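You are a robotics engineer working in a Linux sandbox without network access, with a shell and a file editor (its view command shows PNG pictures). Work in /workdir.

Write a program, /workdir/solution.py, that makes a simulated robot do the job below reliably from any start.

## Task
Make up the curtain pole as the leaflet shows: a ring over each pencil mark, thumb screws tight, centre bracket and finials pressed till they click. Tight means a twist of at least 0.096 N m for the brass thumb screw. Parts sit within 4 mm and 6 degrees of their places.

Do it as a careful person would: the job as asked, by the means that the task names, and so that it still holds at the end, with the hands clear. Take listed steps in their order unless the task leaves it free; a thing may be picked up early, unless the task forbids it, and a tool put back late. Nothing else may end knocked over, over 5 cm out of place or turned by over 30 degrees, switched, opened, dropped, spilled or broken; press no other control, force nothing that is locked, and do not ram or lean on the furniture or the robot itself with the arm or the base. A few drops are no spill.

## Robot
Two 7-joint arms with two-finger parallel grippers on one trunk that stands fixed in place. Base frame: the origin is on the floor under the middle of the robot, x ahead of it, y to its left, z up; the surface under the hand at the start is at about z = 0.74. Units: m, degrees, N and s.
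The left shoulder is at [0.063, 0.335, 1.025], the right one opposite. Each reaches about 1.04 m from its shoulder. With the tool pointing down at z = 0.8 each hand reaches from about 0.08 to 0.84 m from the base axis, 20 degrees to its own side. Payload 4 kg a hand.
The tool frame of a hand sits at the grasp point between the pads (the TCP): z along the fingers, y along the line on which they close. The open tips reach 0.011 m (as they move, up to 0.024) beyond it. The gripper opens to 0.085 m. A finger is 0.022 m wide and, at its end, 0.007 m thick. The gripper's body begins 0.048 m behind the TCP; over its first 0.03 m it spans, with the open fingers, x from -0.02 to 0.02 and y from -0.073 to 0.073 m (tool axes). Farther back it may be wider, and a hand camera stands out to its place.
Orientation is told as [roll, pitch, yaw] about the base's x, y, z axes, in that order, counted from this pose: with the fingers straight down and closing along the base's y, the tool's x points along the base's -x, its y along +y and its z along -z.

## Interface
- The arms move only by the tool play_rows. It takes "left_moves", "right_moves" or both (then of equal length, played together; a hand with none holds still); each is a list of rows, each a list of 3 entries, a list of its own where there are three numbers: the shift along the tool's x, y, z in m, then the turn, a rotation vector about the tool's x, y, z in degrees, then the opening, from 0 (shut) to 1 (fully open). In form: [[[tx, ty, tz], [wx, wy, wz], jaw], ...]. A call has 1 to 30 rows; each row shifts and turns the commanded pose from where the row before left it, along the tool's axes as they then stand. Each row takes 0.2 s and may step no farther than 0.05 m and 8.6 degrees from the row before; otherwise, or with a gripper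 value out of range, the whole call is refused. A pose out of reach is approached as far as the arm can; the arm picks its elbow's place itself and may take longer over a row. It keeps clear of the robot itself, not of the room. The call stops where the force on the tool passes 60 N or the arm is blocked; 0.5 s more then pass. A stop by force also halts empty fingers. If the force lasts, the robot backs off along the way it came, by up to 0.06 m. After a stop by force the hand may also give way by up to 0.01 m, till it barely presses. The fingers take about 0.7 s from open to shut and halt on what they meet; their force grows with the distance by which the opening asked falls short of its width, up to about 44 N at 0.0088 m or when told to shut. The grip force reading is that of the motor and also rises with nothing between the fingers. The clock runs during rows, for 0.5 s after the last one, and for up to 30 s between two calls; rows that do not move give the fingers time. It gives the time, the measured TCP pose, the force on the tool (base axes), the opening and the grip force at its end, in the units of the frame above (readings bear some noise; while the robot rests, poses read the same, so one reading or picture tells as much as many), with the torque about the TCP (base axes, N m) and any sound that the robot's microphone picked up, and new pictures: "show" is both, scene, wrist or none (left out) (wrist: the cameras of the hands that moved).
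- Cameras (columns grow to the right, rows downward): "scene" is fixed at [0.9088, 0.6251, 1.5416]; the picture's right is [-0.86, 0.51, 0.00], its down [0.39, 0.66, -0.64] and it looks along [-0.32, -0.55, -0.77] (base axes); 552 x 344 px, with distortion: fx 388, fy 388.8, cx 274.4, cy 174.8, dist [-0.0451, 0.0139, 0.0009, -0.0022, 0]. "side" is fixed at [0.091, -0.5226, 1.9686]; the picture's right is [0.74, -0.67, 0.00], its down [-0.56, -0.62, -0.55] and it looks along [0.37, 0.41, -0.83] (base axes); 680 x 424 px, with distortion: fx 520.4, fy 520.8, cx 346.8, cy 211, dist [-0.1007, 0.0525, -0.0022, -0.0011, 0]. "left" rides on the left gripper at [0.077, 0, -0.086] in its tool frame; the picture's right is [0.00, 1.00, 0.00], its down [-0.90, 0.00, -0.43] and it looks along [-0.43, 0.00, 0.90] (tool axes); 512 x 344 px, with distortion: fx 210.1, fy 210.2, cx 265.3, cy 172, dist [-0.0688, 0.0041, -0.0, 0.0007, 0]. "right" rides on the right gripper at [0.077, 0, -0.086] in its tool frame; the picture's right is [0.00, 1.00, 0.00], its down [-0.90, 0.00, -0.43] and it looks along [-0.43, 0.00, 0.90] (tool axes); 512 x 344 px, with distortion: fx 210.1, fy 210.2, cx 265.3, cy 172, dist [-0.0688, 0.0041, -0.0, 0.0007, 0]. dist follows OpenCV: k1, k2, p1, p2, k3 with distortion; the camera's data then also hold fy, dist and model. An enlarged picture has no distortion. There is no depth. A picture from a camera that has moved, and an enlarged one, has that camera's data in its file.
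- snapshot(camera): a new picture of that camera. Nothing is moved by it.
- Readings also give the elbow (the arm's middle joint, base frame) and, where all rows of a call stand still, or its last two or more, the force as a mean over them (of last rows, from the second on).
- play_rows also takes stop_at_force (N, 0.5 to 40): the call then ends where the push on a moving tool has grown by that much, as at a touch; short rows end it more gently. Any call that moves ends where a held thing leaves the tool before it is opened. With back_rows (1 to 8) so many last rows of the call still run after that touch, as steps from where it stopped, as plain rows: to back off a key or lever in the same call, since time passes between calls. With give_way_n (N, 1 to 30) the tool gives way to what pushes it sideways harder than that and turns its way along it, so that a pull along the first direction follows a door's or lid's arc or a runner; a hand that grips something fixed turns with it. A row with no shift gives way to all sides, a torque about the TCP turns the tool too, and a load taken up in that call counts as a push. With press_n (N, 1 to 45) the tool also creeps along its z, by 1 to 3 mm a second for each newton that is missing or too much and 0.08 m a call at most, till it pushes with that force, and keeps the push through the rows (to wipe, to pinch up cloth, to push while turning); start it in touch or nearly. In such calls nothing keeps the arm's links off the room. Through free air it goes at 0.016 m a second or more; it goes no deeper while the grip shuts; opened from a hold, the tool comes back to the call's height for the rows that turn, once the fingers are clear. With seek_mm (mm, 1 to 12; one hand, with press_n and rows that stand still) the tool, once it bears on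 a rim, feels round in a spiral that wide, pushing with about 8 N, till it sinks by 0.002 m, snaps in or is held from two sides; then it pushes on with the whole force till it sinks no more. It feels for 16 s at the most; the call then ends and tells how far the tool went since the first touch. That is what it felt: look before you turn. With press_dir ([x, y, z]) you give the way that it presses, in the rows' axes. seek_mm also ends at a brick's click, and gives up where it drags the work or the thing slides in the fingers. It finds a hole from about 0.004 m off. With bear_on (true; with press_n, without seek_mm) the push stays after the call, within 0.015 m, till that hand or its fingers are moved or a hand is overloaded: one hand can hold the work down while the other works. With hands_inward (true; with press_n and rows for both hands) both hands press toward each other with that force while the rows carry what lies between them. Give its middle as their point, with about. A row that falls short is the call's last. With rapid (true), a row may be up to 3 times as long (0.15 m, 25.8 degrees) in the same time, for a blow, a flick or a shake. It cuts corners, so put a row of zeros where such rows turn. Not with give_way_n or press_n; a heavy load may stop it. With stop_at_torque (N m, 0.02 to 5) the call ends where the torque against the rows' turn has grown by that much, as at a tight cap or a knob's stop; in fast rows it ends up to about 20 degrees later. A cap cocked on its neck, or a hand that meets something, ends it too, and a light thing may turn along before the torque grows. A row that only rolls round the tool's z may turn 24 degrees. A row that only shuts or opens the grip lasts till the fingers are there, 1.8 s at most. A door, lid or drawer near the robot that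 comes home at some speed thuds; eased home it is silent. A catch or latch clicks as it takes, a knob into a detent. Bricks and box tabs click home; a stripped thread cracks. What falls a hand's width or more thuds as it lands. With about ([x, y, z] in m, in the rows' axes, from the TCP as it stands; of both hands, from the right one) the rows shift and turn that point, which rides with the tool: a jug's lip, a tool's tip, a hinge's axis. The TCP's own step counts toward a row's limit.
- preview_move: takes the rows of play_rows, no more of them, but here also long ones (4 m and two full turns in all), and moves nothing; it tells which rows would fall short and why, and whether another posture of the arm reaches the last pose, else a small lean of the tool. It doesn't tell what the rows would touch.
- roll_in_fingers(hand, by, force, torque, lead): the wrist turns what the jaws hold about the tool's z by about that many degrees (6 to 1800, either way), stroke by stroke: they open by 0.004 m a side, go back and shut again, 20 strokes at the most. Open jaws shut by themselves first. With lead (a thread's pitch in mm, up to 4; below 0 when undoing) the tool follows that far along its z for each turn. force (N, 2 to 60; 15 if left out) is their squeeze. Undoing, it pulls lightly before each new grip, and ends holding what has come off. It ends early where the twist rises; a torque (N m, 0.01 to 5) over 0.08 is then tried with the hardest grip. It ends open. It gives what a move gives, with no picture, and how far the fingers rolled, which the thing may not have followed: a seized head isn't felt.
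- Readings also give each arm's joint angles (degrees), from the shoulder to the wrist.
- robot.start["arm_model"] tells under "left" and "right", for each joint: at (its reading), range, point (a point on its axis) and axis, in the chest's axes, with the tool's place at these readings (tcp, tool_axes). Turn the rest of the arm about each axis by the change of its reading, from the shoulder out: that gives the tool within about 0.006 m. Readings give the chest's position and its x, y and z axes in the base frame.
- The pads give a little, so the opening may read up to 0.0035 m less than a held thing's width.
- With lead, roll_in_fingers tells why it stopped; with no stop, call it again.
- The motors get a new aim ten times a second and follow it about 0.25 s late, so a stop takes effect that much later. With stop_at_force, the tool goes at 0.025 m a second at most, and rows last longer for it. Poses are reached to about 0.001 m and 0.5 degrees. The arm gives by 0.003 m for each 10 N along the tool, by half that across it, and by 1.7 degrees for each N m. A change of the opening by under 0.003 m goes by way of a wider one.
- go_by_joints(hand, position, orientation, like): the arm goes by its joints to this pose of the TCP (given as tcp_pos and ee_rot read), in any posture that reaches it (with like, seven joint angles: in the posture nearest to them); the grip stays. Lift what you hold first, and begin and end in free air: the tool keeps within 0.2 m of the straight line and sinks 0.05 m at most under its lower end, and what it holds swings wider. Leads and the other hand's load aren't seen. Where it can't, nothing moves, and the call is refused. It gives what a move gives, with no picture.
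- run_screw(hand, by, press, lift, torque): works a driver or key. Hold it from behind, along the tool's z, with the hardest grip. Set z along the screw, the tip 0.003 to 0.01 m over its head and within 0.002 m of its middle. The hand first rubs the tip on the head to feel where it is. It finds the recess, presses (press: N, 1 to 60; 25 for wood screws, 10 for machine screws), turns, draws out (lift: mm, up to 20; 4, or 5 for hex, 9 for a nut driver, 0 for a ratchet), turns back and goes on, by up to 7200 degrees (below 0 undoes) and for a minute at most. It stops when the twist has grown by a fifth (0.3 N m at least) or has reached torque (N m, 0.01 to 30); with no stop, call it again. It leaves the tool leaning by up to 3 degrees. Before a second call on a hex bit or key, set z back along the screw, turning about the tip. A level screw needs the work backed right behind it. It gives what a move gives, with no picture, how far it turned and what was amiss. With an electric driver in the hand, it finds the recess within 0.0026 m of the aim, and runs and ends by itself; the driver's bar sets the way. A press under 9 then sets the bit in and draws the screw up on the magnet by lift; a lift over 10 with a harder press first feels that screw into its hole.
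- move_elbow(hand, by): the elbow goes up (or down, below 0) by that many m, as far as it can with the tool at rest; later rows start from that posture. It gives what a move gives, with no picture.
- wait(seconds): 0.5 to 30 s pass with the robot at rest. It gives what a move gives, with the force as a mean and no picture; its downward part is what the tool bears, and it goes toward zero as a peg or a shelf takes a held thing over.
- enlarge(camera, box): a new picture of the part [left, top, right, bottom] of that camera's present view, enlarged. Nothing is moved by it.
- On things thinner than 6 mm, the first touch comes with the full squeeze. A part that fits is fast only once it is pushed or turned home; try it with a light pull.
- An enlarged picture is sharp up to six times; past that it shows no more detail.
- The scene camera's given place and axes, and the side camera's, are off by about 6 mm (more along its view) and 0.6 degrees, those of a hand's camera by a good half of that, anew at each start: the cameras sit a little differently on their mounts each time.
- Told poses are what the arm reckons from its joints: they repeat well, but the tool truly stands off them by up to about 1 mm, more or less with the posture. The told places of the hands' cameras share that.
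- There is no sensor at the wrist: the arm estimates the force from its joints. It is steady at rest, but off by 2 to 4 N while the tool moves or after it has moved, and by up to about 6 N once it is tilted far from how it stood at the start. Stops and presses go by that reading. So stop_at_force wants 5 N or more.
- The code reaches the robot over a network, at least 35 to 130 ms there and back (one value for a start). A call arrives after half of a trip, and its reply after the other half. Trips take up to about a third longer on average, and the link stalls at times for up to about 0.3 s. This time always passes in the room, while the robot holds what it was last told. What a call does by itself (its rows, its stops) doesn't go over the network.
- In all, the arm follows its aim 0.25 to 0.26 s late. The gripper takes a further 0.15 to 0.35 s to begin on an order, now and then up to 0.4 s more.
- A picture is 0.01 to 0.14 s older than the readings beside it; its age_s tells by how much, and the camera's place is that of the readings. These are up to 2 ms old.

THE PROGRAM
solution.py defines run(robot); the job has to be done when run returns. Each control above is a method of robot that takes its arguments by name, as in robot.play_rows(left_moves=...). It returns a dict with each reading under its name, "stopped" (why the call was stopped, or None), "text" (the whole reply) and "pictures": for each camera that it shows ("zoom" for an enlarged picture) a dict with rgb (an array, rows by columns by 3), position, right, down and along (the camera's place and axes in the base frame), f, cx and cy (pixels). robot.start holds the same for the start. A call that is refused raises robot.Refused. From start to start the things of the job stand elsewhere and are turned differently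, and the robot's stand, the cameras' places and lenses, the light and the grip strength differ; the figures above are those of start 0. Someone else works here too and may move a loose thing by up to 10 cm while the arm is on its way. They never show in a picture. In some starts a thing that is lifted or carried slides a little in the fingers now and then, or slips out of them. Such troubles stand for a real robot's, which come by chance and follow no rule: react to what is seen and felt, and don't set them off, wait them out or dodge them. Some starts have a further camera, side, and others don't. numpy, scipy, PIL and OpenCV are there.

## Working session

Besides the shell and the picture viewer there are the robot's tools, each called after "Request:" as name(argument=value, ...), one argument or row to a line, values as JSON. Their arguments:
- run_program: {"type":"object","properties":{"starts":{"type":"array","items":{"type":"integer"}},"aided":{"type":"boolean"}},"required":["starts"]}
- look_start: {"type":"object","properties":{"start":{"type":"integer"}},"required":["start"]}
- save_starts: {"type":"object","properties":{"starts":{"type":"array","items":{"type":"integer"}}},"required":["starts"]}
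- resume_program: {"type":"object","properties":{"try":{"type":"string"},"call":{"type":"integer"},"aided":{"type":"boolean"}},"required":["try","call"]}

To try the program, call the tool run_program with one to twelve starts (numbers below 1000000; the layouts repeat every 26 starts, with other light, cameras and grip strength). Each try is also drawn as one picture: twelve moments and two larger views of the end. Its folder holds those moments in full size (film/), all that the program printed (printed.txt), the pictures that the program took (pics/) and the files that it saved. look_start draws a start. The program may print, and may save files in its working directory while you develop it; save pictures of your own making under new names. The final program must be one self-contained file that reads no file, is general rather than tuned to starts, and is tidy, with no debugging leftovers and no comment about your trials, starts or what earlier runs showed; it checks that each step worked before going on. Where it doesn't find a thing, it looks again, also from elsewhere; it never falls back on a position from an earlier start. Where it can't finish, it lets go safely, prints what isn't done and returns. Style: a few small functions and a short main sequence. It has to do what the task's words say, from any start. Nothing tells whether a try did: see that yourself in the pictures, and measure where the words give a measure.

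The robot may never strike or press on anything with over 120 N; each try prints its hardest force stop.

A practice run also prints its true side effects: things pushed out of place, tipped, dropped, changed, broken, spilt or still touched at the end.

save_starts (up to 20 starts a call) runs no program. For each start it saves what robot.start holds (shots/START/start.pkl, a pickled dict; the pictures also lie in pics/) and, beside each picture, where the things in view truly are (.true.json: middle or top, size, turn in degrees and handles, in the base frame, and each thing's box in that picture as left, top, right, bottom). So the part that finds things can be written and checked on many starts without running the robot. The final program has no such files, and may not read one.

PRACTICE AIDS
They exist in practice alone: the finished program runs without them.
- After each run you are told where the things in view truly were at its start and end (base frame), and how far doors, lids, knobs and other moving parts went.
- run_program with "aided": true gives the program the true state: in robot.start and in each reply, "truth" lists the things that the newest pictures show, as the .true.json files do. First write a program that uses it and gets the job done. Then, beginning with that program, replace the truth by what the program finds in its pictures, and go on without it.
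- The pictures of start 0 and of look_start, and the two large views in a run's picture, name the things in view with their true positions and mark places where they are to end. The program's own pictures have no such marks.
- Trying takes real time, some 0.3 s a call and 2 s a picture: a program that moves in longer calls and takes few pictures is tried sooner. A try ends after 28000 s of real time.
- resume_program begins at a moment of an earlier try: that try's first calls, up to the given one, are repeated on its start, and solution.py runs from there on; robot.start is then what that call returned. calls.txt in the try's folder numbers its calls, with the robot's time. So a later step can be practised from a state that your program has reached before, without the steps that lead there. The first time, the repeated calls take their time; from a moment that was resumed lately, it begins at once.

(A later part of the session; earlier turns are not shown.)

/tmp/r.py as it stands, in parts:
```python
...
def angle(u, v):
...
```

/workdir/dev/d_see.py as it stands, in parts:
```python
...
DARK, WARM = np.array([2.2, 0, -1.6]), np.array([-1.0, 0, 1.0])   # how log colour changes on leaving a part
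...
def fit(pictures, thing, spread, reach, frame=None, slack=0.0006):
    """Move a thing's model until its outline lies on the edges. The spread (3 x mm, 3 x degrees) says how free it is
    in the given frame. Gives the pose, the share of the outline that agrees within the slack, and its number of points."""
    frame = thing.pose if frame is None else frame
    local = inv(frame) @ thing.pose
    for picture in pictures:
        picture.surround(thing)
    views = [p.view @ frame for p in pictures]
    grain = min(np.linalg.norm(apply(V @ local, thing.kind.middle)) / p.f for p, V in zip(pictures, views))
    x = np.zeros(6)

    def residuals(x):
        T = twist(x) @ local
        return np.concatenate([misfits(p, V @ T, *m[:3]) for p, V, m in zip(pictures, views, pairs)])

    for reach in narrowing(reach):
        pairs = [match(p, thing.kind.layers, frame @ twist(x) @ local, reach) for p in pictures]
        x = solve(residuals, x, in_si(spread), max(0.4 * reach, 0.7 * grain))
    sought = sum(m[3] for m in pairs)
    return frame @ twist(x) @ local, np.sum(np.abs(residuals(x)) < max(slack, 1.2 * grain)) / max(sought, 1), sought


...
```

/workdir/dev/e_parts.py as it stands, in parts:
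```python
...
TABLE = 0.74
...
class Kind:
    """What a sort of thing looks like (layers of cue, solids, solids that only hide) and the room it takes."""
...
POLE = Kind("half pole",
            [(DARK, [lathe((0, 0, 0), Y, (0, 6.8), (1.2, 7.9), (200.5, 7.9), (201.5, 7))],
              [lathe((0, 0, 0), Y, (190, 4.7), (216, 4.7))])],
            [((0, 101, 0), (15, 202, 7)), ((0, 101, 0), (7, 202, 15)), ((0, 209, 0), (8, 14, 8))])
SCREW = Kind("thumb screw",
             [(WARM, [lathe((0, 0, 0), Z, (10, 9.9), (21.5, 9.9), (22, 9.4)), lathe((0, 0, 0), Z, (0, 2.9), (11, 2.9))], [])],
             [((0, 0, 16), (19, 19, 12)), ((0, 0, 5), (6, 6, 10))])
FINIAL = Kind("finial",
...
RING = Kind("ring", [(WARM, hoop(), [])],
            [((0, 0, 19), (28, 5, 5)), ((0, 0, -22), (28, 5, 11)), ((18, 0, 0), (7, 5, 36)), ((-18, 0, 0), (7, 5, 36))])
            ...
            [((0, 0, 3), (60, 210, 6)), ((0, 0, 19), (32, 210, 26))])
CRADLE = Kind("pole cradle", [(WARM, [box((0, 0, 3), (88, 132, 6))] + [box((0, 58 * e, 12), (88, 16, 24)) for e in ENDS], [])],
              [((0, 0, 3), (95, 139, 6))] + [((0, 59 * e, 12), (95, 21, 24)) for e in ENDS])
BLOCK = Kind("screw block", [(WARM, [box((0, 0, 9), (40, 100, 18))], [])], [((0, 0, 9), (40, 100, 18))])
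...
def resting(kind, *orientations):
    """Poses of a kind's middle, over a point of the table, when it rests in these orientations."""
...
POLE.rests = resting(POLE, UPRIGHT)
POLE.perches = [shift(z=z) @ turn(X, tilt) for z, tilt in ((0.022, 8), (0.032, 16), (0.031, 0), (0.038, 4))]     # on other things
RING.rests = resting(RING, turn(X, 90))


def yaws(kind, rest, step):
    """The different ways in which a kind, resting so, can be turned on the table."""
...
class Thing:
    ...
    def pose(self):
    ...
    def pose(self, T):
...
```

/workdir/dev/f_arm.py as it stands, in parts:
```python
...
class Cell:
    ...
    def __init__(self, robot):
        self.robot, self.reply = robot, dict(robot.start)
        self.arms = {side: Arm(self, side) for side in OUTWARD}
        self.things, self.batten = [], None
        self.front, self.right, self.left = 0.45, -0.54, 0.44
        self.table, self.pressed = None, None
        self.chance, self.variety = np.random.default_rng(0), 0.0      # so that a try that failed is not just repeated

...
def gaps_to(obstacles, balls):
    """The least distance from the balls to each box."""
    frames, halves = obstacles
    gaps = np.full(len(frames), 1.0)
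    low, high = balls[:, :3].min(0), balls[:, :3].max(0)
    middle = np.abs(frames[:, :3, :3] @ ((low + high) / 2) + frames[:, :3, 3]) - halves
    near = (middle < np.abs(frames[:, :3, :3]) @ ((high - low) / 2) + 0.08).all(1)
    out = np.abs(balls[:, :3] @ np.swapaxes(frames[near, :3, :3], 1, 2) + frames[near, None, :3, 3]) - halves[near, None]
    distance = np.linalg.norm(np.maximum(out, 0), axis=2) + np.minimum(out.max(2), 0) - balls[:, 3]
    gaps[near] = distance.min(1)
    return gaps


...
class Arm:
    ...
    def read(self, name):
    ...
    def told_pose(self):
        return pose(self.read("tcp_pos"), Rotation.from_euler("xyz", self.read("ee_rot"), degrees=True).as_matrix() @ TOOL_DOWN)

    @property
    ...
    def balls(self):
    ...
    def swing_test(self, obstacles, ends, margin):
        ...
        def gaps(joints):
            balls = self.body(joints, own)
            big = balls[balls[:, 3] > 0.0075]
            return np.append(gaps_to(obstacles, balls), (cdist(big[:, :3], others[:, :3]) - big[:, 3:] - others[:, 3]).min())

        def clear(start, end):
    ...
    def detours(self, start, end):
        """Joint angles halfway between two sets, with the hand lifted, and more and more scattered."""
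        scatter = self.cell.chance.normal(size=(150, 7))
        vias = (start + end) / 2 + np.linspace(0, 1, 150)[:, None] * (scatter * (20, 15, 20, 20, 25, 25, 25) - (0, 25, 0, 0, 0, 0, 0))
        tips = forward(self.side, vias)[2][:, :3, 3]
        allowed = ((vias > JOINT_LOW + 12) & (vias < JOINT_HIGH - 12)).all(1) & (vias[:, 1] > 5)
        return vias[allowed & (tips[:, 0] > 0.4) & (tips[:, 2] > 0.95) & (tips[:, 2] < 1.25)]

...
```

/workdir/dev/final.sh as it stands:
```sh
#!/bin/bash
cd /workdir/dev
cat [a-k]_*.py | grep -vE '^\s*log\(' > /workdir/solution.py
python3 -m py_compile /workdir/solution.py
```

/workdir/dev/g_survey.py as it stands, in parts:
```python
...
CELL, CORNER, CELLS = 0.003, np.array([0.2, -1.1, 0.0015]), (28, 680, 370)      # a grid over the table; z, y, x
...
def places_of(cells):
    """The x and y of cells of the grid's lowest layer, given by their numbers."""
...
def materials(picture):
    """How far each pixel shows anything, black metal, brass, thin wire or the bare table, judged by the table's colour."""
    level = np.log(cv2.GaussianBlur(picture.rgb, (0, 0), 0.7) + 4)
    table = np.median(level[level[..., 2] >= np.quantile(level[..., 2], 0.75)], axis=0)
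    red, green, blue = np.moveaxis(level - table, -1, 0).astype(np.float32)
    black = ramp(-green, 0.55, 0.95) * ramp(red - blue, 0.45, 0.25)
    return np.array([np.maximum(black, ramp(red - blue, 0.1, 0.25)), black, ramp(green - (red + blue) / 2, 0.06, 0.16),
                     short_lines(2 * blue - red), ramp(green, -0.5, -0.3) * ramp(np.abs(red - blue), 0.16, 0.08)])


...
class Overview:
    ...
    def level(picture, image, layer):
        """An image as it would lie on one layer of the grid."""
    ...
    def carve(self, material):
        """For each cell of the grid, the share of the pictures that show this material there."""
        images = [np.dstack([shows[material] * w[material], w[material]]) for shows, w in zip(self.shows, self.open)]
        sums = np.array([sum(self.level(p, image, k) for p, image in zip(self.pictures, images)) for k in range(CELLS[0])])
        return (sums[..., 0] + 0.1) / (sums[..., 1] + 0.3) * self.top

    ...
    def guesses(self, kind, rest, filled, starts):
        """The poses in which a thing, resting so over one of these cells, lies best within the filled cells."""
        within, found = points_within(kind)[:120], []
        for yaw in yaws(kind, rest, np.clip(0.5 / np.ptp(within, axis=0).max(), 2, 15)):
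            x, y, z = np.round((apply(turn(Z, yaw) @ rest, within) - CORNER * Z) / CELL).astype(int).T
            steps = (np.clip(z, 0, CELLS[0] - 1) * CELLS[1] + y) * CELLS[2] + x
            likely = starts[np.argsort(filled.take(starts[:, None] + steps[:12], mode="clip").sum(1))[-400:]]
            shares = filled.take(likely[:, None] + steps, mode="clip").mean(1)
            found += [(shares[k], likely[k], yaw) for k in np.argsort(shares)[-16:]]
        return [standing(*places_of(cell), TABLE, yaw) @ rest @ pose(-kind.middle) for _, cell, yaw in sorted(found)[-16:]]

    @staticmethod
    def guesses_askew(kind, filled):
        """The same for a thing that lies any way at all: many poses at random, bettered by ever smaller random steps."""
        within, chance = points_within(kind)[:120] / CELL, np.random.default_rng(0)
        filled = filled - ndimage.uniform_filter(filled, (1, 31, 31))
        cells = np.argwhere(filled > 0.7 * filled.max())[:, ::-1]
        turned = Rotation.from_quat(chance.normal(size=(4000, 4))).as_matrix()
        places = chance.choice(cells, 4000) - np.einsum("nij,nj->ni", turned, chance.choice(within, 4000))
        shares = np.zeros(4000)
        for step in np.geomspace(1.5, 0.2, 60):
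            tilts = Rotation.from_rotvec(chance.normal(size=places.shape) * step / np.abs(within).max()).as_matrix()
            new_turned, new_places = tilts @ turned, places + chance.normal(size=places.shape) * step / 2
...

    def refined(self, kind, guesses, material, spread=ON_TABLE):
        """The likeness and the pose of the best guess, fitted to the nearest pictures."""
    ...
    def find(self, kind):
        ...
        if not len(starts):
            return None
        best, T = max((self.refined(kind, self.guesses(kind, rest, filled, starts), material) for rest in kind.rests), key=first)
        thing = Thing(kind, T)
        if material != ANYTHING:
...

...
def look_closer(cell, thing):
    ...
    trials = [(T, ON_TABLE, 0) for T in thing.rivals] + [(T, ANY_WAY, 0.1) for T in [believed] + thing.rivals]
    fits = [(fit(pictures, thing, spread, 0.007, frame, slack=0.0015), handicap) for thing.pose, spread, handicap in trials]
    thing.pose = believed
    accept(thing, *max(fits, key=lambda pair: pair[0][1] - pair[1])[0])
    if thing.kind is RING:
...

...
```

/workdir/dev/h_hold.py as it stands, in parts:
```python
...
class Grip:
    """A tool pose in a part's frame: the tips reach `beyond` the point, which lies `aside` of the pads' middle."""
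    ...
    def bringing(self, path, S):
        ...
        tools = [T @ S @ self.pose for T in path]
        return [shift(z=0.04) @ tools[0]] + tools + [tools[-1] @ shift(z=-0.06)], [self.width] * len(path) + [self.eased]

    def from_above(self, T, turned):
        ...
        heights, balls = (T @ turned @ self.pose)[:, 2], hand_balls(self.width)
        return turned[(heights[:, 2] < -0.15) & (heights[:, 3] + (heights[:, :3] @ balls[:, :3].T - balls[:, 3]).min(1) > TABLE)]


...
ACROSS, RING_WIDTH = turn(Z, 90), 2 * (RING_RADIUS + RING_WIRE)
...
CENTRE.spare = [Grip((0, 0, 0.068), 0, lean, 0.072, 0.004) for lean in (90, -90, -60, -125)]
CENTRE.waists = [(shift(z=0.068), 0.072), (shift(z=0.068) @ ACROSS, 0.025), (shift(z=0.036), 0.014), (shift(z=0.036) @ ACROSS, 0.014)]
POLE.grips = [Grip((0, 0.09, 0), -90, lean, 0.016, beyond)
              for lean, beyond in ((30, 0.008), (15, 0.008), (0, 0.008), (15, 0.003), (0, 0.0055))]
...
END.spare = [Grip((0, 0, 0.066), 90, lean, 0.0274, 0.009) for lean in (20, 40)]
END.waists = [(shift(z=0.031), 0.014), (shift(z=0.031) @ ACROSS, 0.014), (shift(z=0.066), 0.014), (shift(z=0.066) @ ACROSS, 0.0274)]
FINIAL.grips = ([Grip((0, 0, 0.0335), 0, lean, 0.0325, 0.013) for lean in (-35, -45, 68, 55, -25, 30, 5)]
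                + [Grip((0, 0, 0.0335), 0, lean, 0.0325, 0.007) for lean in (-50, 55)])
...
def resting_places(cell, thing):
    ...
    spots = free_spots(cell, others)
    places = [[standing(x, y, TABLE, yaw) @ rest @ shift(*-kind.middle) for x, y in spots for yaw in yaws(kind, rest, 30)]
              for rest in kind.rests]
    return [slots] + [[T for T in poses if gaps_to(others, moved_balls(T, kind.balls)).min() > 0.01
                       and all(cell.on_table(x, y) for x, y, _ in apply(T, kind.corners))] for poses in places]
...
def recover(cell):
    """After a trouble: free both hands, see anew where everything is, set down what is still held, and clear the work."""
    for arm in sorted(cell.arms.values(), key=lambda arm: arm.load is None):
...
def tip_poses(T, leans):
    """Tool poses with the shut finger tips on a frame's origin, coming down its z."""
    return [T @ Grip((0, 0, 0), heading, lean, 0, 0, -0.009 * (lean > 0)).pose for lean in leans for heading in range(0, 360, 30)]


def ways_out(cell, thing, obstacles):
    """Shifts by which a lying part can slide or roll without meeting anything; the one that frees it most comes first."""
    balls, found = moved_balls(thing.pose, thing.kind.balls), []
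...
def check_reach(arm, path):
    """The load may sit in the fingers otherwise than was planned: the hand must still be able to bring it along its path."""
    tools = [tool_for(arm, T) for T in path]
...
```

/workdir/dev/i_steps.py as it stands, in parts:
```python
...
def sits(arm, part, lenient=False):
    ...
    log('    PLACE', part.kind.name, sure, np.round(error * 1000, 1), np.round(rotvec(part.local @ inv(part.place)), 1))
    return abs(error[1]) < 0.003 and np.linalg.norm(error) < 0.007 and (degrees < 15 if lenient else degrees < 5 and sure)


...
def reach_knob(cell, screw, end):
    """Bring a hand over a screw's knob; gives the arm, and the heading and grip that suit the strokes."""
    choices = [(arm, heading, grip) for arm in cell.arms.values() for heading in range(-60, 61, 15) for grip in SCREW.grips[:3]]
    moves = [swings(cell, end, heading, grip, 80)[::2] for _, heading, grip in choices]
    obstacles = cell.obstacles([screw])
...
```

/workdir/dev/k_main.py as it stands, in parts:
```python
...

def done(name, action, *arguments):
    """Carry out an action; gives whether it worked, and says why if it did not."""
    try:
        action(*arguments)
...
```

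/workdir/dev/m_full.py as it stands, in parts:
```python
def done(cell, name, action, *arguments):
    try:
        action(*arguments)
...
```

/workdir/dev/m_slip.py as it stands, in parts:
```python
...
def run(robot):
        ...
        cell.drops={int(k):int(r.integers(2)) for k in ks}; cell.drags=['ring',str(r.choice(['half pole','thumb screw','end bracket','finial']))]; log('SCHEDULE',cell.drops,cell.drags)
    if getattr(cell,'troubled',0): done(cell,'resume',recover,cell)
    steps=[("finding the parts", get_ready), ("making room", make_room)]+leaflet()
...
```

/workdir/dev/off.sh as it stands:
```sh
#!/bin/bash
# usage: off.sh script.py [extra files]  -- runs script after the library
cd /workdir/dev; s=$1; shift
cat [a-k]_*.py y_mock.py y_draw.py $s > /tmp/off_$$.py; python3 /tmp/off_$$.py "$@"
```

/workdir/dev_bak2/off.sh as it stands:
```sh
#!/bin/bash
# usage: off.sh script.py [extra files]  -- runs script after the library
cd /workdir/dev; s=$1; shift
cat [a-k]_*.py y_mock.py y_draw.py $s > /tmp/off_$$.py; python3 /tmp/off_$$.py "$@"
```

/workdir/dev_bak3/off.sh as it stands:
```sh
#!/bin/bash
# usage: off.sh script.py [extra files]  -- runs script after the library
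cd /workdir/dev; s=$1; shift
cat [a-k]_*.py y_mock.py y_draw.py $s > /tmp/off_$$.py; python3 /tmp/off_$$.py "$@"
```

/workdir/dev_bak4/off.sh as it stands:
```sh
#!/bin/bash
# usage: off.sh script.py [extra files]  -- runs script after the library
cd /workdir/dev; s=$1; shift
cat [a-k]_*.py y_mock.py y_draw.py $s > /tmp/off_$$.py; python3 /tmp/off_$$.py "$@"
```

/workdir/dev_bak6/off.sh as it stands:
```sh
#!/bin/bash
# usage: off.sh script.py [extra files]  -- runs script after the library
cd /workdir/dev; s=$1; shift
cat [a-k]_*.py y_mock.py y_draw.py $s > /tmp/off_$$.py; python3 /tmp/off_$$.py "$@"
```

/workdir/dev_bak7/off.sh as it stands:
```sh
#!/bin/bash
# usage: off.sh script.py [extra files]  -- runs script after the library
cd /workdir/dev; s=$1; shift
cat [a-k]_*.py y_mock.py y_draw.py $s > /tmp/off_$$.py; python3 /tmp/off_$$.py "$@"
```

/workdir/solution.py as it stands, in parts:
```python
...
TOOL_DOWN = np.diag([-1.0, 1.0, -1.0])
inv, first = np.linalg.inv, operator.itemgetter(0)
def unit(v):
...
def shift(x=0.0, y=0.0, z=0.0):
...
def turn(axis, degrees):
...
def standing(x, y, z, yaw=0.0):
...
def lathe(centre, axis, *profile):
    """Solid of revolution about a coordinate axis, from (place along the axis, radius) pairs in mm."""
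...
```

```bash
cd /workdir/dev; python3 - <<'EOF'
def sub(f,a,b):
    s=open(f).read(); assert s.count(a)==1,(f,a,s.count(a)); open(f,'w').write(s.replace(a,b))
for f in ('m_full.py','m_quick.py','m_slip.py'):
    s=open(f).read()
    s=s.replace('def done(cell, name, action, *arguments):\n','def done(name, action, *arguments):\n    cell = arguments[0] if isinstance(arguments[0], Cell) else arguments[0].cell\n').replace("done(cell,'resume'","done('resume'")
    open(f,'w').write(s)
open('y_mock.py','a').write('\ndef angle(u, v): return np.degrees(np.arccos(np.clip(unit(u) @ unit(v), -1, 1)))\n')
sub('f_arm.py',"        self.front, self.right, self.left = 0.45, -0.54, 0.44\n","        self.front, self.right, self.left = 0.45, -0.54, 0.44       # bounds for the hands until the table is seen\n")
sub('d_see.py','''    """Move a thing's model until its outline lies on the edges. The spread (3 x mm, 3 x degrees) says how free it is
    in the given frame. Gives the pose, the share of the outline that agrees within the slack, and its number of points."""''',
'''    """Move a thing's model until its outline lies on the edges. The spread (3 x mm, 3 x degrees) says how free it is
    in the frame. Gives the pose, the share of the outline that agrees within the slack, and its number of points."""''')
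sub('e_parts.py','''(22, 9.4)), lathe((0, 0, 0), Z, (0, 2.9), (11, 2.9))], [])],''','''(22, 9.4)),
                      lathe((0, 0, 0), Z, (0, 2.9), (11, 2.9))], [])],''')
sub('e_parts.py','''CRADLE = Kind("pole cradle", [(WARM''','''CRADLE = Kind("pole cradle",
              [(WARM''')
sub('e_parts.py','''POLE.perches = [shift(z=z) @ turn(X, tilt) for z, tilt in ((0.022, 8), (0.032, 16), (0.031, 0), (0.038, 4))]     # on other things
RING.rests = resting(RING, turn(X, 90))
''','''RING.rests = resting(RING, turn(X, 90))
# A half pole that has fallen may also lie with one end or both on other things.
POLE.perches = [shift(z=z) @ turn(X, tilt) for z, tilt in ((0.022, 8), (0.032, 16), (0.031, 0), (0.038, 4))]
''')
sub('f_arm.py','''    out = np.abs(balls[:, :3] @ np.swapaxes(frames[near, :3, :3], 1, 2) + frames[near, None, :3, 3]) - halves[near, None]
''','''    centres = balls[:, :3] @ np.swapaxes(frames[near, :3, :3], 1, 2) + frames[near, None, :3, 3]
    out = np.abs(centres) - halves[near, None]
''')
sub('f_arm.py','''        return pose(self.read("tcp_pos"), Rotation.from_euler("xyz", self.read("ee_rot"), degrees=True).as_matrix() @ TOOL_DOWN)
''','''        turned = Rotation.from_euler("xyz", self.read("ee_rot"), degrees=True).as_matrix()
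        return pose(self.read("tcp_pos"), turned @ TOOL_DOWN)
''')
sub('f_arm.py','''            return np.append(gaps_to(obstacles, balls), (cdist(big[:, :3], others[:, :3]) - big[:, 3:] - others[:, 3]).min())
''','''            to_other_arm = (cdist(big[:, :3], others[:, :3]) - big[:, 3:] - others[:, 3]).min()
            return np.append(gaps_to(obstacles, balls), to_other_arm)
''')
sub('f_arm.py','''        scatter = self.cell.chance.normal(size=(150, 7))
        vias = (start + end) / 2 + np.linspace(0, 1, 150)[:, None] * (scatter * (20, 15, 20, 20, 25, 25, 25) - (0, 25, 0, 0, 0, 0, 0))
''','''        scatter = self.cell.chance.normal((0, -25, 0, 0, 0, 0, 0), (20, 15, 20, 20, 25, 25, 25), (150, 7))
        vias = (start + end) / 2 + np.linspace(0, 1, 150)[:, None] * scatter
''')
sub('g_survey.py','''"""How far each pixel shows anything, black metal, brass, thin wire or the bare table, judged by the table's colour."""''','''"""How far each pixel shows anything, black metal, brass, thin wire or bare table, judged by the table's colour."""''')
sub('g_survey.py','''        sums = np.array([sum(self.level(p, image, k) for p, image in zip(self.pictures, images)) for k in range(CELLS[0])])
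''','''        sums = np.array([sum(self.level(p, image, layer) for p, image in zip(self.pictures, images))
                         for layer in range(CELLS[0])])
''')
sub('g_survey.py','''        return [standing(*places_of(cell), TABLE, yaw) @ rest @ pose(-kind.middle) for _, cell, yaw in sorted(found)[-16:]]
''','''        return [standing(*places_of(cell), TABLE, yaw) @ rest @ pose(-kind.middle)
                for _, cell, yaw in sorted(found)[-16:]]
''')
sub('g_survey.py','''"""The same for a thing that lies any way at all: many poses at random, bettered by ever smaller random steps."""''','''"""The same for a thing that lies any way at all: many poses at random, bettered by ever smaller steps."""''')
sub('g_survey.py','''        best, T = max((self.refined(kind, self.guesses(kind, rest, filled, starts), material) for rest in kind.rests), key=first)
''','''        fits = [self.refined(kind, self.guesses(kind, rest, filled, starts), material) for rest in kind.rests]
        best, T = max(fits, key=first)
''')
sub('g_survey.py','''    fits = [(fit(pictures, thing, spread, 0.007, frame, slack=0.0015), handicap) for thing.pose, spread, handicap in trials]
''','''    fits = [(fit(pictures, thing, spread, 0.007, frame, slack=0.0015), handicap)
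            for thing.pose, spread, handicap in trials]
''')
sub('h_hold.py','''        return [shift(z=0.04) @ tools[0]] + tools + [tools[-1] @ shift(z=-0.06)], [self.width] * len(path) + [self.eased]
''','''        openings = [self.width] * len(path) + [self.eased]
        return [shift(z=0.04) @ tools[0]] + tools + [tools[-1] @ shift(z=-0.06)], openings
''')
sub('h_hold.py','''        return turned[(heights[:, 2] < -0.15) & (heights[:, 3] + (heights[:, :3] @ balls[:, :3].T - balls[:, 3]).min(1) > TABLE)]
''','''        lowest = heights[:, 3] + (heights[:, :3] @ balls[:, :3].T - balls[:, 3]).min(1)
        return turned[(heights[:, 2] < -0.15) & (lowest > TABLE)]
''')
sub('h_hold.py','''(shift(z=0.068) @ ACROSS, 0.025), (shift(z=0.036), 0.014)''','''(shift(z=0.068) @ ACROSS, 0.025),
                 (shift(z=0.036), 0.014)''')
sub('h_hold.py','''(shift(z=0.031) @ ACROSS, 0.014), (shift(z=0.066), 0.014)''','''(shift(z=0.031) @ ACROSS, 0.014),
              (shift(z=0.066), 0.014)''')
sub('h_hold.py','''    places = [[standing(x, y, TABLE, yaw) @ rest @ shift(*-kind.middle) for x, y in spots for yaw in yaws(kind, rest, 30)]
              for rest in kind.rests]
''','''    places = [[standing(x, y, TABLE, yaw) @ rest @ pose(-kind.middle) for x, y in spots for yaw in yaws(kind, rest, 30)]
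              for rest in kind.rests]
''')
sub('h_hold.py','''"""After a trouble: free both hands, see anew where everything is, set down what is still held, and clear the work."""''','''"""After a trouble: free both hands, see anew where everything is, set down what is held, and clear the work."""''')
sub('h_hold.py','''    return [T @ Grip((0, 0, 0), heading, lean, 0, 0, -0.009 * (lean > 0)).pose for lean in leans for heading in range(0, 360, 30)]
''','''    return [T @ Grip((0, 0, 0), heading, lean, 0, 0, -0.009 * (lean > 0)).pose
            for lean in leans for heading in range(0, 360, 30)]
''')
sub('h_hold.py','''"""Shifts by which a lying part can slide or roll without meeting anything; the one that frees it most comes first."""''','''"""Shifts by which a lying part can slide or roll without meeting anything; what frees it most comes first."""''')
sub('h_hold.py','''"""The load may sit in the fingers otherwise than was planned: the hand must still be able to bring it along its path."""''','''"""The load may sit in the fingers otherwise than was planned: the hand must still be able to bring it."""''')
sub('i_steps.py','''    return abs(error[1]) < 0.003 and np.linalg.norm(error) < 0.007 and (degrees < 15 if lenient else degrees < 5 and sure)
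''','''    straight = degrees < 15 if lenient else degrees < 5 and sure
    return abs(error[1]) < 0.003 and np.linalg.norm(error) < 0.007 and straight
''')
sub('i_steps.py','''    choices = [(arm, heading, grip) for arm in cell.arms.values() for heading in range(-60, 61, 15) for grip in SCREW.grips[:3]]
''','''    choices = list(itertools.product(cell.arms.values(), range(-60, 61, 15), SCREW.grips[:3]))
''')
EOF
./final.sh; awk 'length>120{print FILENAME":"FNR, length}' ../solution.py; grep -n "log(" ../solution.py | grep -v "np.log" ; head -12 ../solution.py; cat k_main.py | tail -32; cat y_seq.txt
```

```text
"""Makes up the curtain pole on its batten, in the order of the leaflet.

The hand cameras find every part by fitting a model of its outline to enlarged pictures. Each step takes a part,
sees how it sits in the fingers, brings it to its place, and then looks at the result. After any trouble the hands
back off, the whole table is searched anew from many places, and the step is tried again.
"""
import collections
import contextlib
import copy
import functools
import itertools
import operator
    try:
        action(*arguments)
    except Exception as trouble:
        print(f"{name}: {trouble}")
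        return False
    return True


def attempt(cell, name, step, *arguments):
    """Do a step; after a trouble, take stock anew and try again."""
    for tries in range(TRIES):
        cell.variety = 2.0 * max(tries - 1, 0)
        if (not tries or done(name, recover, cell)) and done(name, step, cell, *arguments):
            return True
    return False


def withdraw(cell):
    """Leave the hands empty and clear of the work."""
    for action in (back_off, put_away, Arm.park):
        for arm in cell.arms.values():
            done(f"{arm.side} hand", action, arm)


def run(robot):
    cell = Cell(robot)
    checks = [(f"last check of the {name}", *step) for name, *step in leaflet()]
    steps = [("finding the parts", get_ready), ("making room", make_room)] + leaflet() + checks
    while steps and attempt(cell, *steps[0]):
        steps.pop(0)
    withdraw(cell)
    print("Not done: " + ", ".join(name for name, *_ in steps) if steps else "The curtain pole is made up.")
# offline run of the whole sequence with perfect perception
log=lambda *a:None; tr=where=scene=save_state=lambda *a,**k:None
def see_standing(*a,**k): return True
Arm.look=lambda *a,**k:None
def check_grip(arm): pass
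def see_load(arm): return True
def check_batten(*a,**k): return True
def check_pole(*a,**k): return True
def sits(arm,part,d): return True
def stroke(arm,tools): pass
_bt=bring_tips
def bring_tips(arm,points,d,b):
    r=_bt(arm,points,d,b); L=inv(arm.cell.batten.pose)@r[0]; OUT.append(f'<{L[1,3]*100:.0f} {angle(L[:3,2],-Z):.0f}>'); return r
_ph=[0]
def see_knob(arm,screw): return 0
def _press(self,*a,**k): self.cell.pressed.fast=True
Arm.push=_press
_open=Arm.open_to
def _o(self,o):
    _open(self,o)
    if o==0 and self.grip: self.cell.robot.r[self.side+'_finger_gap']=self.grip.width; self.cell.reply.update(self.cell.robot.r)
Arm.open_to=_o
_gap=Arm.gap
Arm.gap=property(lambda s: s.grip.width if s.load else float(s.read('finger_gap')))
OUT=[]
_plan=plan
def gname(kind,g): return (kind.grips+kind.spare).index(g) if g in kind.grips+kind.spare else f'P{g.width*1000:.0f}'+'low'*(g.lift<0.05)
def plan(cell,kind,path,arms):
    t0=time.time(); w=_plan(cell,kind,path,arms)
    if w is NO_WAY: OUT.append('none'); return w
    OUT.append(f"{kind.name.split()[0][:2]}{w.arm.side[0].upper()}{gname(kind,w.grip)}:{w.cost:.0f}"+('' if w.path is path else f'>{np.round(w.path[0][:2,3],2)}')+(f'({time.time()-t0:.0f}s)' if time.time()-t0>4 else '')); return w
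_sd=set_down
def set_down(arm,T): OUT.append(f'[down {arm.load.kind.name[:3]} {arm.side[0]}{gname(arm.load.kind,arm.grip)}]'); _sd(arm,T)
_route=Arm.route
def _r(self,p,m):
    l=_route(self,p,m)
    if l is None: OUT.append('noroute:'+'/'.join(f.name for f in __import__('traceback').extract_stack()[-5:-2]))
    return l
Arm.route=_r
def one(n):
    del OUT[:]; t0=time.time(); c=mock_cell(n); c.table=cv2.convexHull(np.vstack([apply(t.pose,t.kind.corners)[:,:2] for t in c.things]).astype(np.float32))
    steps=[(make_room,),(fit_centre_bracket,)]+[(f,e) for f in (fit_pole,fit_screw) for e in (1,-1)]+[(hang_ring,e,m) for e in (1,-1) for m in MARKS]+[(f,e) for f in (fit_end_bracket,fit_finial) for e in (1,-1)]
    try:
        for a in c.arms.values(): a.park()
        for f,*a in steps: f(c,*a)
    except Trouble as e: OUT.append(f'FAIL {f.__name__}{a} {e}')
    return f"{n} {time.time()-t0:.0f}s "+' '.join(OUT)
if __name__=='__main__':
    import multiprocessing as mp
    with mp.Pool() as p:
        for r in p.imap(one,[int(a) for a in sys.argv[1:]] or range(26)): print(r,flush=True)
```

```bash
cd /workdir/dev; OMP_NUM_THREADS=1 ./off.sh y_seq.txt 0 8 | cut -c1-250; cat y_survey.txt | head -30; mkdir -p ../dev_bak8 && cp *.py *.sh *.txt ../dev_bak8/
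```

```text
0 17s [down end l9] ceR1:1 haL1:1 <-24 20> haR2:1 <24 20> thR0:0 thR0:0 riL4:3 riL4:3 riL4:3 riL3:8 riL3:8 riL3:9 enL1:9 enR7:11 fiL2:1 <-24 20> fiR0:0 <23 50>
8 19s [down thu lP20] ceR0:0 haL1:1 <-24 20> haR1:1 <24 20> thL0:0 thR5:35>[ 0.69 -0.15] [down thu r5] thR4:6 riL4:2 riL4:3 riL4:3 riR3:3 riR3:3 riR2:5 enL0:5 enR0:6 fiL2:1 <-24 20> fiR1:1 <23 50>
import glob,os,re
V=int(os.environ.get('V',0))
log=(lambda *a:print(*a)) if V else (lambda *a:None)
def survey_offline(run):
    n=int(re.findall(r'start(\d+)',run)[0]); c=Cell(Mock(n%26)); ps=[]
    for f in sorted(glob.glob(f'/workdir/runs/{run}/p0*.pkl'))[:int(os.environ.get("N",12))]:
        p=load(f); p.arm=c.arms[p.d['side']]; ps.append(p)
    t0=time.time(); take_stock(c,ps); dt=time.time()-t0
    if int(os.environ.get('CAL',0)): calibrate(c,ps); take_stock(c,ps)
    out=[]
    for t in from_truth(true_things(n%26)):
        mid=lambda a:apply(a.pose,a.kind.middle); g=min(c.loose(t.kind),key=lambda a:np.linalg.norm(mid(a)-mid(t)),default=None)
        if g is None: out.append(t.kind.name[:3]+' MISSING'); continue
        per=360 if t.kind is POLE else 180; d=np.linalg.norm(mid(g)-mid(t))*1000; a=0 if t.kind in (SCREW,FINIAL) else (yaw_of(g.pose)-yaw_of(t.pose)+per/2)%per-per/2; tilt=angle(g.pose[:3,2],t.pose[:3,2])
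        if d>float(os.environ.get('D',6)) or abs(a)>4 or tilt>5: out.append(f'{t.kind.name[:4]} {d:.0f}mm {a:.0f}deg tilt{tilt:.0f}')
    print(run,f'{dt:.0f}s',len(c.things),np.round([c.front,c.right,c.left],2),out,flush=True)
    return c,ps
if __name__=='__main__':
    for r in sys.argv[1:]: c,ps=survey_offline(r)
```

```bash
cd /workdir/dev; OMP_NUM_THREADS=1 CAL=1 ./off.sh y_survey.txt 041_start386 040_start342; ./final.sh; md5sum ../solution.py
```

```text
041_start386 26s 19 [ 0.51 -0.65  0.55] ['half 16mm 180deg tilt0']
040_start342 26s 19 [ 0.5  -0.55  0.64] ['half 15mm 180deg tilt0']
70a1cd1b15797c9a279c4322871324b8  ../solution.py
```

Request:
run_program(
  starts=[1000,1001,1002,1003],
)

```text
start 1000: the program ran to its end; ended at 1842 s after 1058 calls; force stops 0; side effects: none; picture: runs/042_start1000/film.png
truly, at the start (base frame, m): oak batten middle [0.792, -0.14, 0.758], turned 103.0 degrees; half pole middle [0.582, -0.079, 0.764], turned -170.0 degrees; end bracket middle [0.648, -0.326, 0.779], turned -70.0 degrees; half pole middle [0.634, -0.075, 0.764], turned -170.0 degrees; end bracket middle [0.61, -0.519, 0.779], turned -99.0 degrees; brass curtain ring middle [0.567, 0.315, 0.778], turned -94.0 degrees; brass curtain ring middle [0.564, 0.281, 0.778], turned -94.0 degrees; brass curtain ring middle [0.562, 0.247, 0.778], turned -94.0 degrees; brass curtain ring middle [0.559, 0.213, 0.778], turned -94.0 degrees; brass curtain ring middle [0.557, 0.179, 0.778], turned -94.0 degrees; brass curtain ring middle [0.554, 0.146, 0.778], turned -94.0 degrees; centre bracket middle [0.614, -0.424, 0.781], turned 126.0 degrees; brass thumb screw middle [0.678, 0.193, 0.751], turned 165.0 degrees; brass ball finial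 middle [0.652, -0.216, 0.765], turned 1.0 degrees; brass thumb screw middle [0.775, 0.183, 0.751], turned -178.0 degrees; brass ball finial middle [0.532, -0.425, 0.765], turned 175.0 degrees
truly, at the end (base frame, m): oak batten middle [0.799, -0.147, 0.758], turned 103.0 degrees; half pole middle [0.774, -0.039, 0.829], turned -167.0 degrees; end bracket middle [0.754, 0.043, 0.803], turned -77.0 degrees; half pole middle [0.825, -0.254, 0.829], turned 15.0 degrees; end bracket middle [0.844, -0.336, 0.803], turned -76.0 degrees; brass curtain ring middle [0.833, -0.294, 0.818], turned -76.0 degrees; brass curtain ring middle [0.825, -0.251, 0.818], turned -78.0 degrees; brass curtain ring middle [0.815, -0.208, 0.819], turned -77.0 degrees; brass curtain ring middle [0.763, 0.001, 0.818], turned -78.0 degrees; brass curtain ring middle [0.775, -0.042, 0.818], turned -78.0 degrees; brass curtain ring middle [0.785, -0.084, 0.819], turned -76.0 degrees; centre bracket middle [0.799, -0.147, 0.805], turned 103.0 degrees; brass thumb screw middle [0.794, -0.127, 0.849], turned 74.0 degrees; brass ball finial middle [0.746, 0.077, 0.829], turned -166.0 degrees; brass thumb screw middle [0.804, -0.166, 0.849], turned 166.0 degrees; brass ball finial middle [0.852, -0.37, 0.829], turned 13.0 degrees
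The curtain pole is made up.

start 1001: the program ran to its end; ended at 3418 s after 1849 calls; force stops 0; side effects: none; picture: runs/042_start1001/film.png
truly, at the start (base frame, m): oak batten middle [0.888, -0.1, 0.758], turned 89.0 degrees; half pole middle [0.7, -0.145, 0.764], turned -146.0 degrees; end bracket middle [0.654, -0.282, 0.779], turned -74.0 degrees; half pole middle [0.747, -0.121, 0.764], turned -146.0 degrees; end bracket middle [0.747, -0.381, 0.779], turned -126.0 degrees; brass curtain ring middle [0.673, 0.316, 0.778], turned -94.0 degrees; brass curtain ring middle [0.67, 0.282, 0.778], turned -94.0 degrees; brass curtain ring middle [0.668, 0.248, 0.778], turned -94.0 degrees; brass curtain ring middle [0.666, 0.214, 0.778], turned -94.0 degrees; brass curtain ring middle [0.663, 0.18, 0.778], turned -94.0 degrees; brass curtain ring middle [0.661, 0.146, 0.778], turned -94.0 degrees; centre bracket middle [0.727, -0.515, 0.781], turned -16.0 degrees; brass thumb screw middle [0.653, 0.374, 0.751], turned -74.0 degrees; brass ball finial middle [0.75, 0.055, 0.765], turned 148.0 degrees; brass thumb screw middle [0.627, 0.098, 0.751], turned 173.0 degrees; brass ball finial middle [0.664, -0.451, 0.765], turned 41.0 degrees
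truly, at the end (base frame, m): oak batten middle [0.883, -0.111, 0.758], turned 89.0 degrees; half pole middle [0.885, -0.001, 0.829], turned 179.0 degrees; end bracket middle [0.879, -0.306, 0.803], turned 89.0 degrees; half pole middle [0.881, -0.222, 0.829], turned 0.0 degrees; end bracket middle [0.888, 0.083, 0.803], turned -91.0 degrees; brass curtain ring middle [0.881, -0.263, 0.818], turned -93.0 degrees; brass curtain ring middle [0.881, -0.218, 0.818], turned -89.0 degrees; brass curtain ring middle [0.885, -0.048, 0.819], turned -91.0 degrees; brass curtain ring middle [0.885, -0.004, 0.818], turned -92.0 degrees; brass curtain ring middle [0.882, -0.174, 0.819], turned -91.0 degrees; brass curtain ring middle [0.887, 0.041, 0.818], turned -90.0 degrees; centre bracket middle [0.883, -0.111, 0.805], turned -91.0 degrees; brass thumb screw middle [0.883, -0.092, 0.849], turned -75.0 degrees; brass ball finial middle [0.878, -0.341, 0.829], turned 179.0 degrees; brass thumb screw middle [0.882, -0.131, 0.849], turned -13.0 degrees; brass ball finial middle [0.888, 0.118, 0.829], turned 179.0 degrees
left thumb screw: the thumb screw is not between the fingers
right thumb screw: stopped (right hand): the held thing left the tool; the commanded pose is now the measured one
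right ring 2: the right hand does not hold the part
right ring 2: the ring is held awry
right ring 3: the right hand does not hold the part
right ring 3: the ring is not where it was
right ring 3: the ring is not where it was
left end bracket: stopped (left hand): the held thing left the tool; the commanded pose is now the measured one
The curtain pole is made up.

start 1002: the program ran to its end; ended at 2970 s after 1603 calls; force stops 0; side effects: none; picture: runs/042_start1002/film.png
truly, at the start (base frame, m): oak batten middle [0.809, -0.085, 0.758], turned 90.0 degrees; half pole middle [0.554, -0.201, 0.764], turned -177.0 degrees; end bracket middle [0.687, -0.221, 0.779], turned -137.0 degrees; half pole middle [0.606, -0.204, 0.764], turned -177.0 degrees; end bracket middle [0.769, -0.44, 0.779], turned -45.0 degrees; brass curtain ring middle [0.579, 0.186, 0.778], turned -97.0 degrees; brass curtain ring middle [0.575, 0.152, 0.778], turned -97.0 degrees; brass curtain ring middle [0.571, 0.119, 0.778], turned -97.0 degrees; brass curtain ring middle [0.567, 0.085, 0.778], turned -97.0 degrees; brass curtain ring middle [0.562, 0.051, 0.778], turned -97.0 degrees; brass curtain ring middle [0.558, 0.017, 0.778], turned -97.0 degrees; centre bracket middle [0.676, -0.355, 0.781], turned 98.0 degrees; brass thumb screw middle [0.674, 0.021, 0.751], turned -89.0 degrees; brass ball finial middle [0.71, -0.032, 0.765], turned -146.0 degrees; brass thumb screw middle [0.59, 0.298, 0.751], turned -90.0 degrees; brass ball finial middle [0.678, -0.448, 0.765], turned 136.0 degrees
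truly, at the end (base frame, m): oak batten middle [0.803, -0.086, 0.758], turned 89.0 degrees; half pole middle [0.806, 0.025, 0.827], turned 176.0 degrees; end bracket middle [0.687, -0.221, 0.779], turned -137.0 degrees; half pole middle [0.801, -0.196, 0.827], turned 8.0 degrees; end bracket middle [0.769, -0.44, 0.779], turned -45.0 degrees; brass curtain ring middle [0.579, 0.186, 0.778], turned -97.0 degrees; brass curtain ring middle [0.575, 0.152, 0.778], turned -97.0 degrees; brass curtain ring middle [0.571, 0.119, 0.778], turned -97.0 degrees; brass curtain ring middle [0.567, 0.085, 0.778], turned -97.0 degrees; brass curtain ring middle [0.562, 0.051, 0.778], turned -97.0 degrees; brass curtain ring middle [0.558, 0.017, 0.778], turned -97.0 degrees; centre bracket middle [0.803, -0.086, 0.805], turned 89.0 degrees; brass thumb screw middle [0.621, -0.062, 0.75], turned 9.0 degrees; brass ball finial middle [0.71, -0.032, 0.765], turned -146.0 degrees; brass thumb screw middle [0.804, -0.066, 0.849], turned -164.0 degrees; brass ball finial middle [0.678, -0.448, 0.765], turned 136.0 degrees
right thumb screw: the fingers have missed the thumb screw
right thumb screw: the thumb screw is not in its hole
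right thumb screw: the batten is not where it was
right thumb screw: the batten is not where it was
right thumb screw: the left hand does not hold the part
right thumb screw: the right hand does not hold the part
right thumb screw: the thumb screw is not where it was
right thumb screw: the thumb screw is not where it was
right thumb screw: the thumb screw is not where it was
right thumb screw: the thumb screw is not where it was
Not done: right thumb screw, left ring 1, left ring 2, left ring 3, right ring 1, right ring 2, right ring 3, left end bracket, right end bracket, left finial, right finial, last check of the centre bracket, last check of the left half pole, last check of the right half pole, last check of the left thumb screw, last check of the right thumb screw, last check of the left ring 1, last check of the left ring 2, last check of the left ring 3, last check of the right ring 1, last check of the right ring 2, last check of the right ring 3, last check of the left end bracket, last check of the right end bracket, last check of the left finial, last check of the right finial

start 1003: the program ran to its end; ended at 2510 s after 1311 calls; force stops 0; side effects: none; picture: runs/042_start1003/film.png
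truly, at the start (base frame, m): oak batten middle [0.821, -0.077, 0.758], turned -101.0 degrees; half pole middle [0.574, -0.072, 0.764], turned -176.0 degrees; end bracket middle [0.701, -0.081, 0.779], turned -39.0 degrees; half pole middle [0.626, -0.074, 0.764], turned -176.0 degrees; end bracket middle [0.78, -0.382, 0.779], turned -89.0 degrees; brass curtain ring middle [0.578, 0.343, 0.778], turned -86.0 degrees; brass curtain ring middle [0.581, 0.309, 0.778], turned -86.0 degrees; brass curtain ring middle [0.583, 0.275, 0.778], turned -86.0 degrees; brass curtain ring middle [0.586, 0.241, 0.778], turned -86.0 degrees; brass curtain ring middle [0.588, 0.207, 0.778], turned -86.0 degrees; brass curtain ring middle [0.591, 0.173, 0.778], turned -86.0 degrees; centre bracket middle [0.673, -0.481, 0.781], turned 90.0 degrees; brass thumb screw middle [0.656, 0.19, 0.751], turned 105.0 degrees; brass ball finial middle [0.57, -0.491, 0.765], turned 149.0 degrees; brass thumb screw middle [0.685, 0.452, 0.751], turned -121.0 degrees; brass ball finial middle [0.568, -0.247, 0.765], turned 78.0 degrees
truly, at the end (base frame, m): oak batten middle [0.854, -0.037, 0.758], turned -102.0 degrees; half pole middle [0.876, 0.071, 0.829], turned 168.0 degrees; end bracket middle [0.815, -0.229, 0.803], turned -101.0 degrees; half pole middle [0.833, -0.145, 0.829], turned -10.0 degrees; end bracket middle [0.894, 0.156, 0.803], turned 80.0 degrees; brass curtain ring middle [0.823, -0.186, 0.818], turned -100.0 degrees; brass curtain ring middle [0.832, -0.143, 0.818], turned -99.0 degrees; brass curtain ring middle [0.843, -0.1, 0.819], turned -100.0 degrees; brass curtain ring middle [0.884, 0.111, 0.818], turned -100.0 degrees; brass curtain ring middle [0.877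, 0.067, 0.818], turned -101.0 degrees; brass curtain ring middle [0.867, 0.024, 0.819], turned -101.0 degrees; centre bracket middle [0.854, -0.037, 0.805], turned 78.0 degrees; brass thumb screw middle [0.85, -0.057, 0.849], turned -162.0 degrees; brass ball finial middle [0.809, -0.262, 0.829], turned -11.0 degrees; brass thumb screw middle [0.858, -0.018, 0.849], turned 152.0 degrees; brass ball finial middle [0.9, 0.187, 0.829], turned 168.0 degrees
right finial: the finial has not clicked
right finial: the finial has not clicked
right finial: the finial has not clicked
right finial: the finial has not clicked
right finial: the finial has not clicked
right finial: the finial has not clicked
right finial: the finial has not clicked
right finial: the finial has not clicked
right finial: the finial has not clicked
right finial: the finial has not clicked
Not done: right finial, last check of the centre bracket, last check of the left half pole, last check of the right half pole, last check of the left thumb screw, last check of the right thumb screw, last check of the left ring 1, last check of the left ring 2, last check of the left ring 3, last check of the right ring 1, last check of the right ring 2, last check of the right ring 3, last check of the left end bracket, last check of the right end bracket, last check of the left finial, last check of the right finial
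```

```bash
cd /workdir/runs; ls 042_start1003 | head; ls 042_start1003/pics | wc -l; ls 042_start1003/pics | head -5; sed -n 1,3p 042_start1003/calls.txt | cut -c1-400; grep -n -iE "click|snap|heard|thud" 042_start1003/calls.txt | cut -c1-300
```

```text
calls.txt
film
film.png
pics
printed.txt
solution.py
754
000_left.json
000_left.png
000_right.json
000_right.png
000_scene.json
1 7.6 s go_by_joints
2 13.6 s go_by_joints
3 19.6 s go_by_joints
```

View /workdir/runs/042_start1003/film.png

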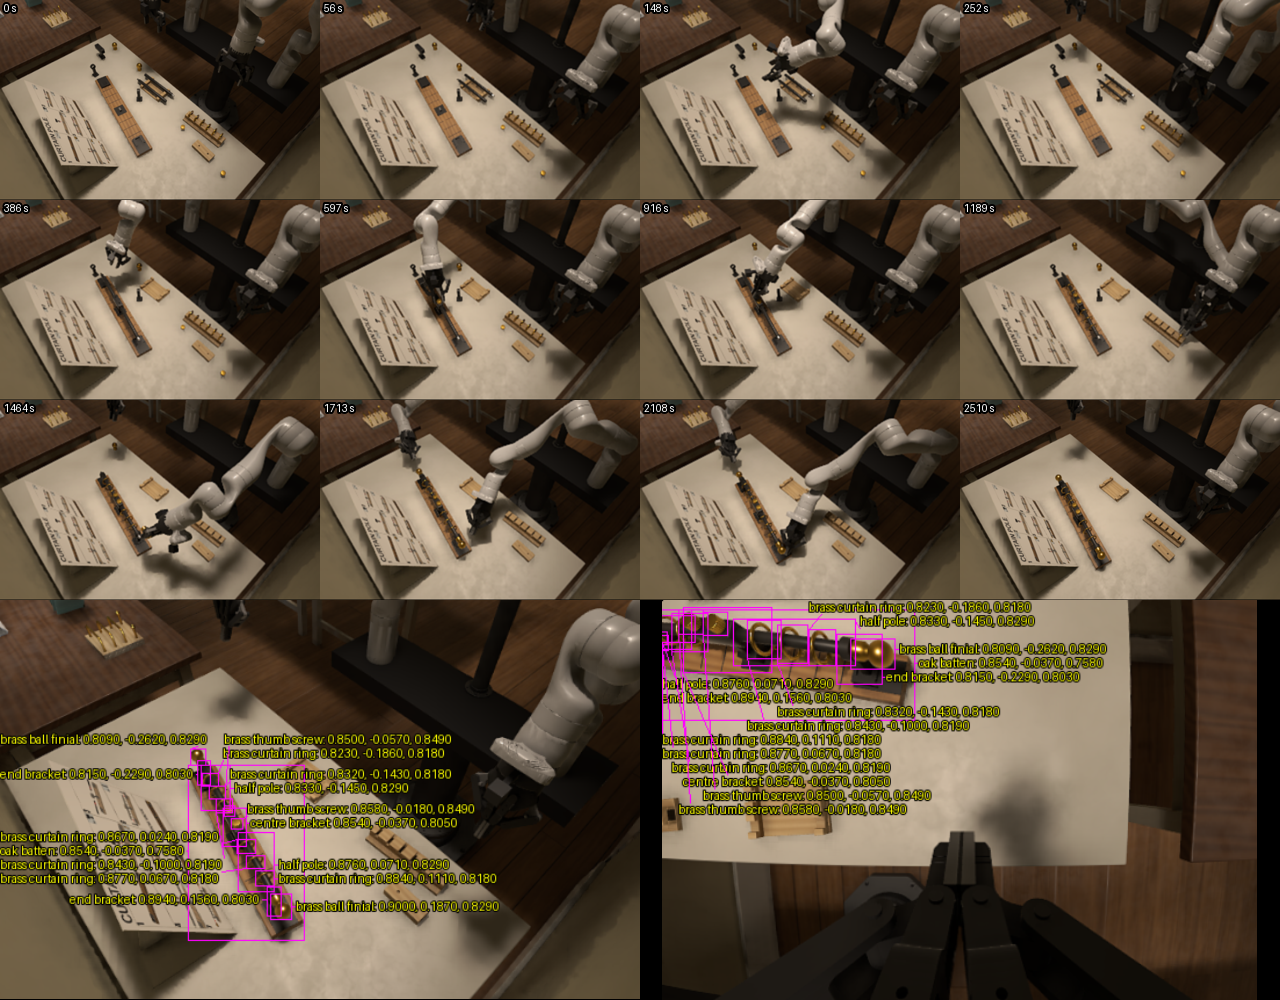

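```bash
cd /workdir/runs; awk '$2>1560 && $2<1730' 042_start1003/calls.txt | awk '{printf "%s:%s:%s  ", $1,$2,substr($4,1,2)} END{print ""}'; grep -h -o "'heard': [^}]*" 0[34]*/log.txt | sed 's/[0-9.]\+/N/g' | sort | uniq -c | sort -rn | head -20
```

```text
893:1560.7:go  894:1562.1:go  895:1569.6:go  896:1576.5:go  897:1576.6:en  898:1577.2:en  899:1584.0:go  900:1585.0:pl  901:1591.1:go  902:1592.3:pl  903:1594.5:pl  904:1596.8:pl  905:1600.7:go  906:1602.0:pl  907:1604.0:pl  908:1605.9:pl  909:1608.3:pl  910:1609.8:pl  911:1610.9:pl  912:1612.1:pl  913:1618.2:go  914:1622.9:go  915:1626.3:go  916:1626.5:en  917:1628.1:go  918:1628.2:en  919:1630.1:go  920:1630.2:en  921:1632.2:go  922:1632.3:en  923:1634.9:go  924:1635.2:en  925:1638.9:go  926:1639.0:en  927:1643.6:go  928:1646.6:go  929:1646.7:en  930:1648.6:go  931:1648.8:en  932:1650.8:go  933:1650.9:en  934:1652.8:go  935:1652.9:en  936:1655.6:go  937:1655.7:en  938:1661.4:go  939:1661.5:en  940:1677.0:go  941:1677.2:en  942:1677.9:en  943:1684.7:go  944:1685.7:pl  945:1691.8:go  946:1693.0:pl  947:1695.2:pl  948:1696.8:pl  949:1700.8:go  950:1702.2:pl  951:1704.1:pl  952:1705.8:pl  953:1708.0:pl  954:1708.8:pl  955:1710.3:pl  956:1711.4:pl  957:1712.7:pl  958:1718.8:go  959:1723.5:go  960:1727.7:go  961:1727.8:en  
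     28 'heard': 'snap'
     16 'heard': 'snap', 'stopped in row N (right hand)': "the force on the tool changed by as much as was asked; the commanded pose now lies on the row's line, as far along as the tool got"
      8 'heard': 'thud'
      4 'heard': 'snap', 'stopped in row N (left hand)': "the force on the tool changed by as much as was asked; the commanded pose now lies on the row's line, as far along as the tool got"
      2 'heard': 'thud', 'stopped (right hand)': 'the held thing left the tool; the commanded pose is now the measured one'
      2 'heard': 'snap', 'stops so far': N
      1 'heard': 'thud, thud', 'stopped (left hand)': 'the held thing left the tool; the commanded pose is now the measured one'
      1 'heard': 'thud', 'stopped (left hand)': 'the held thing left the tool; the commanded pose is now the measured one'
```

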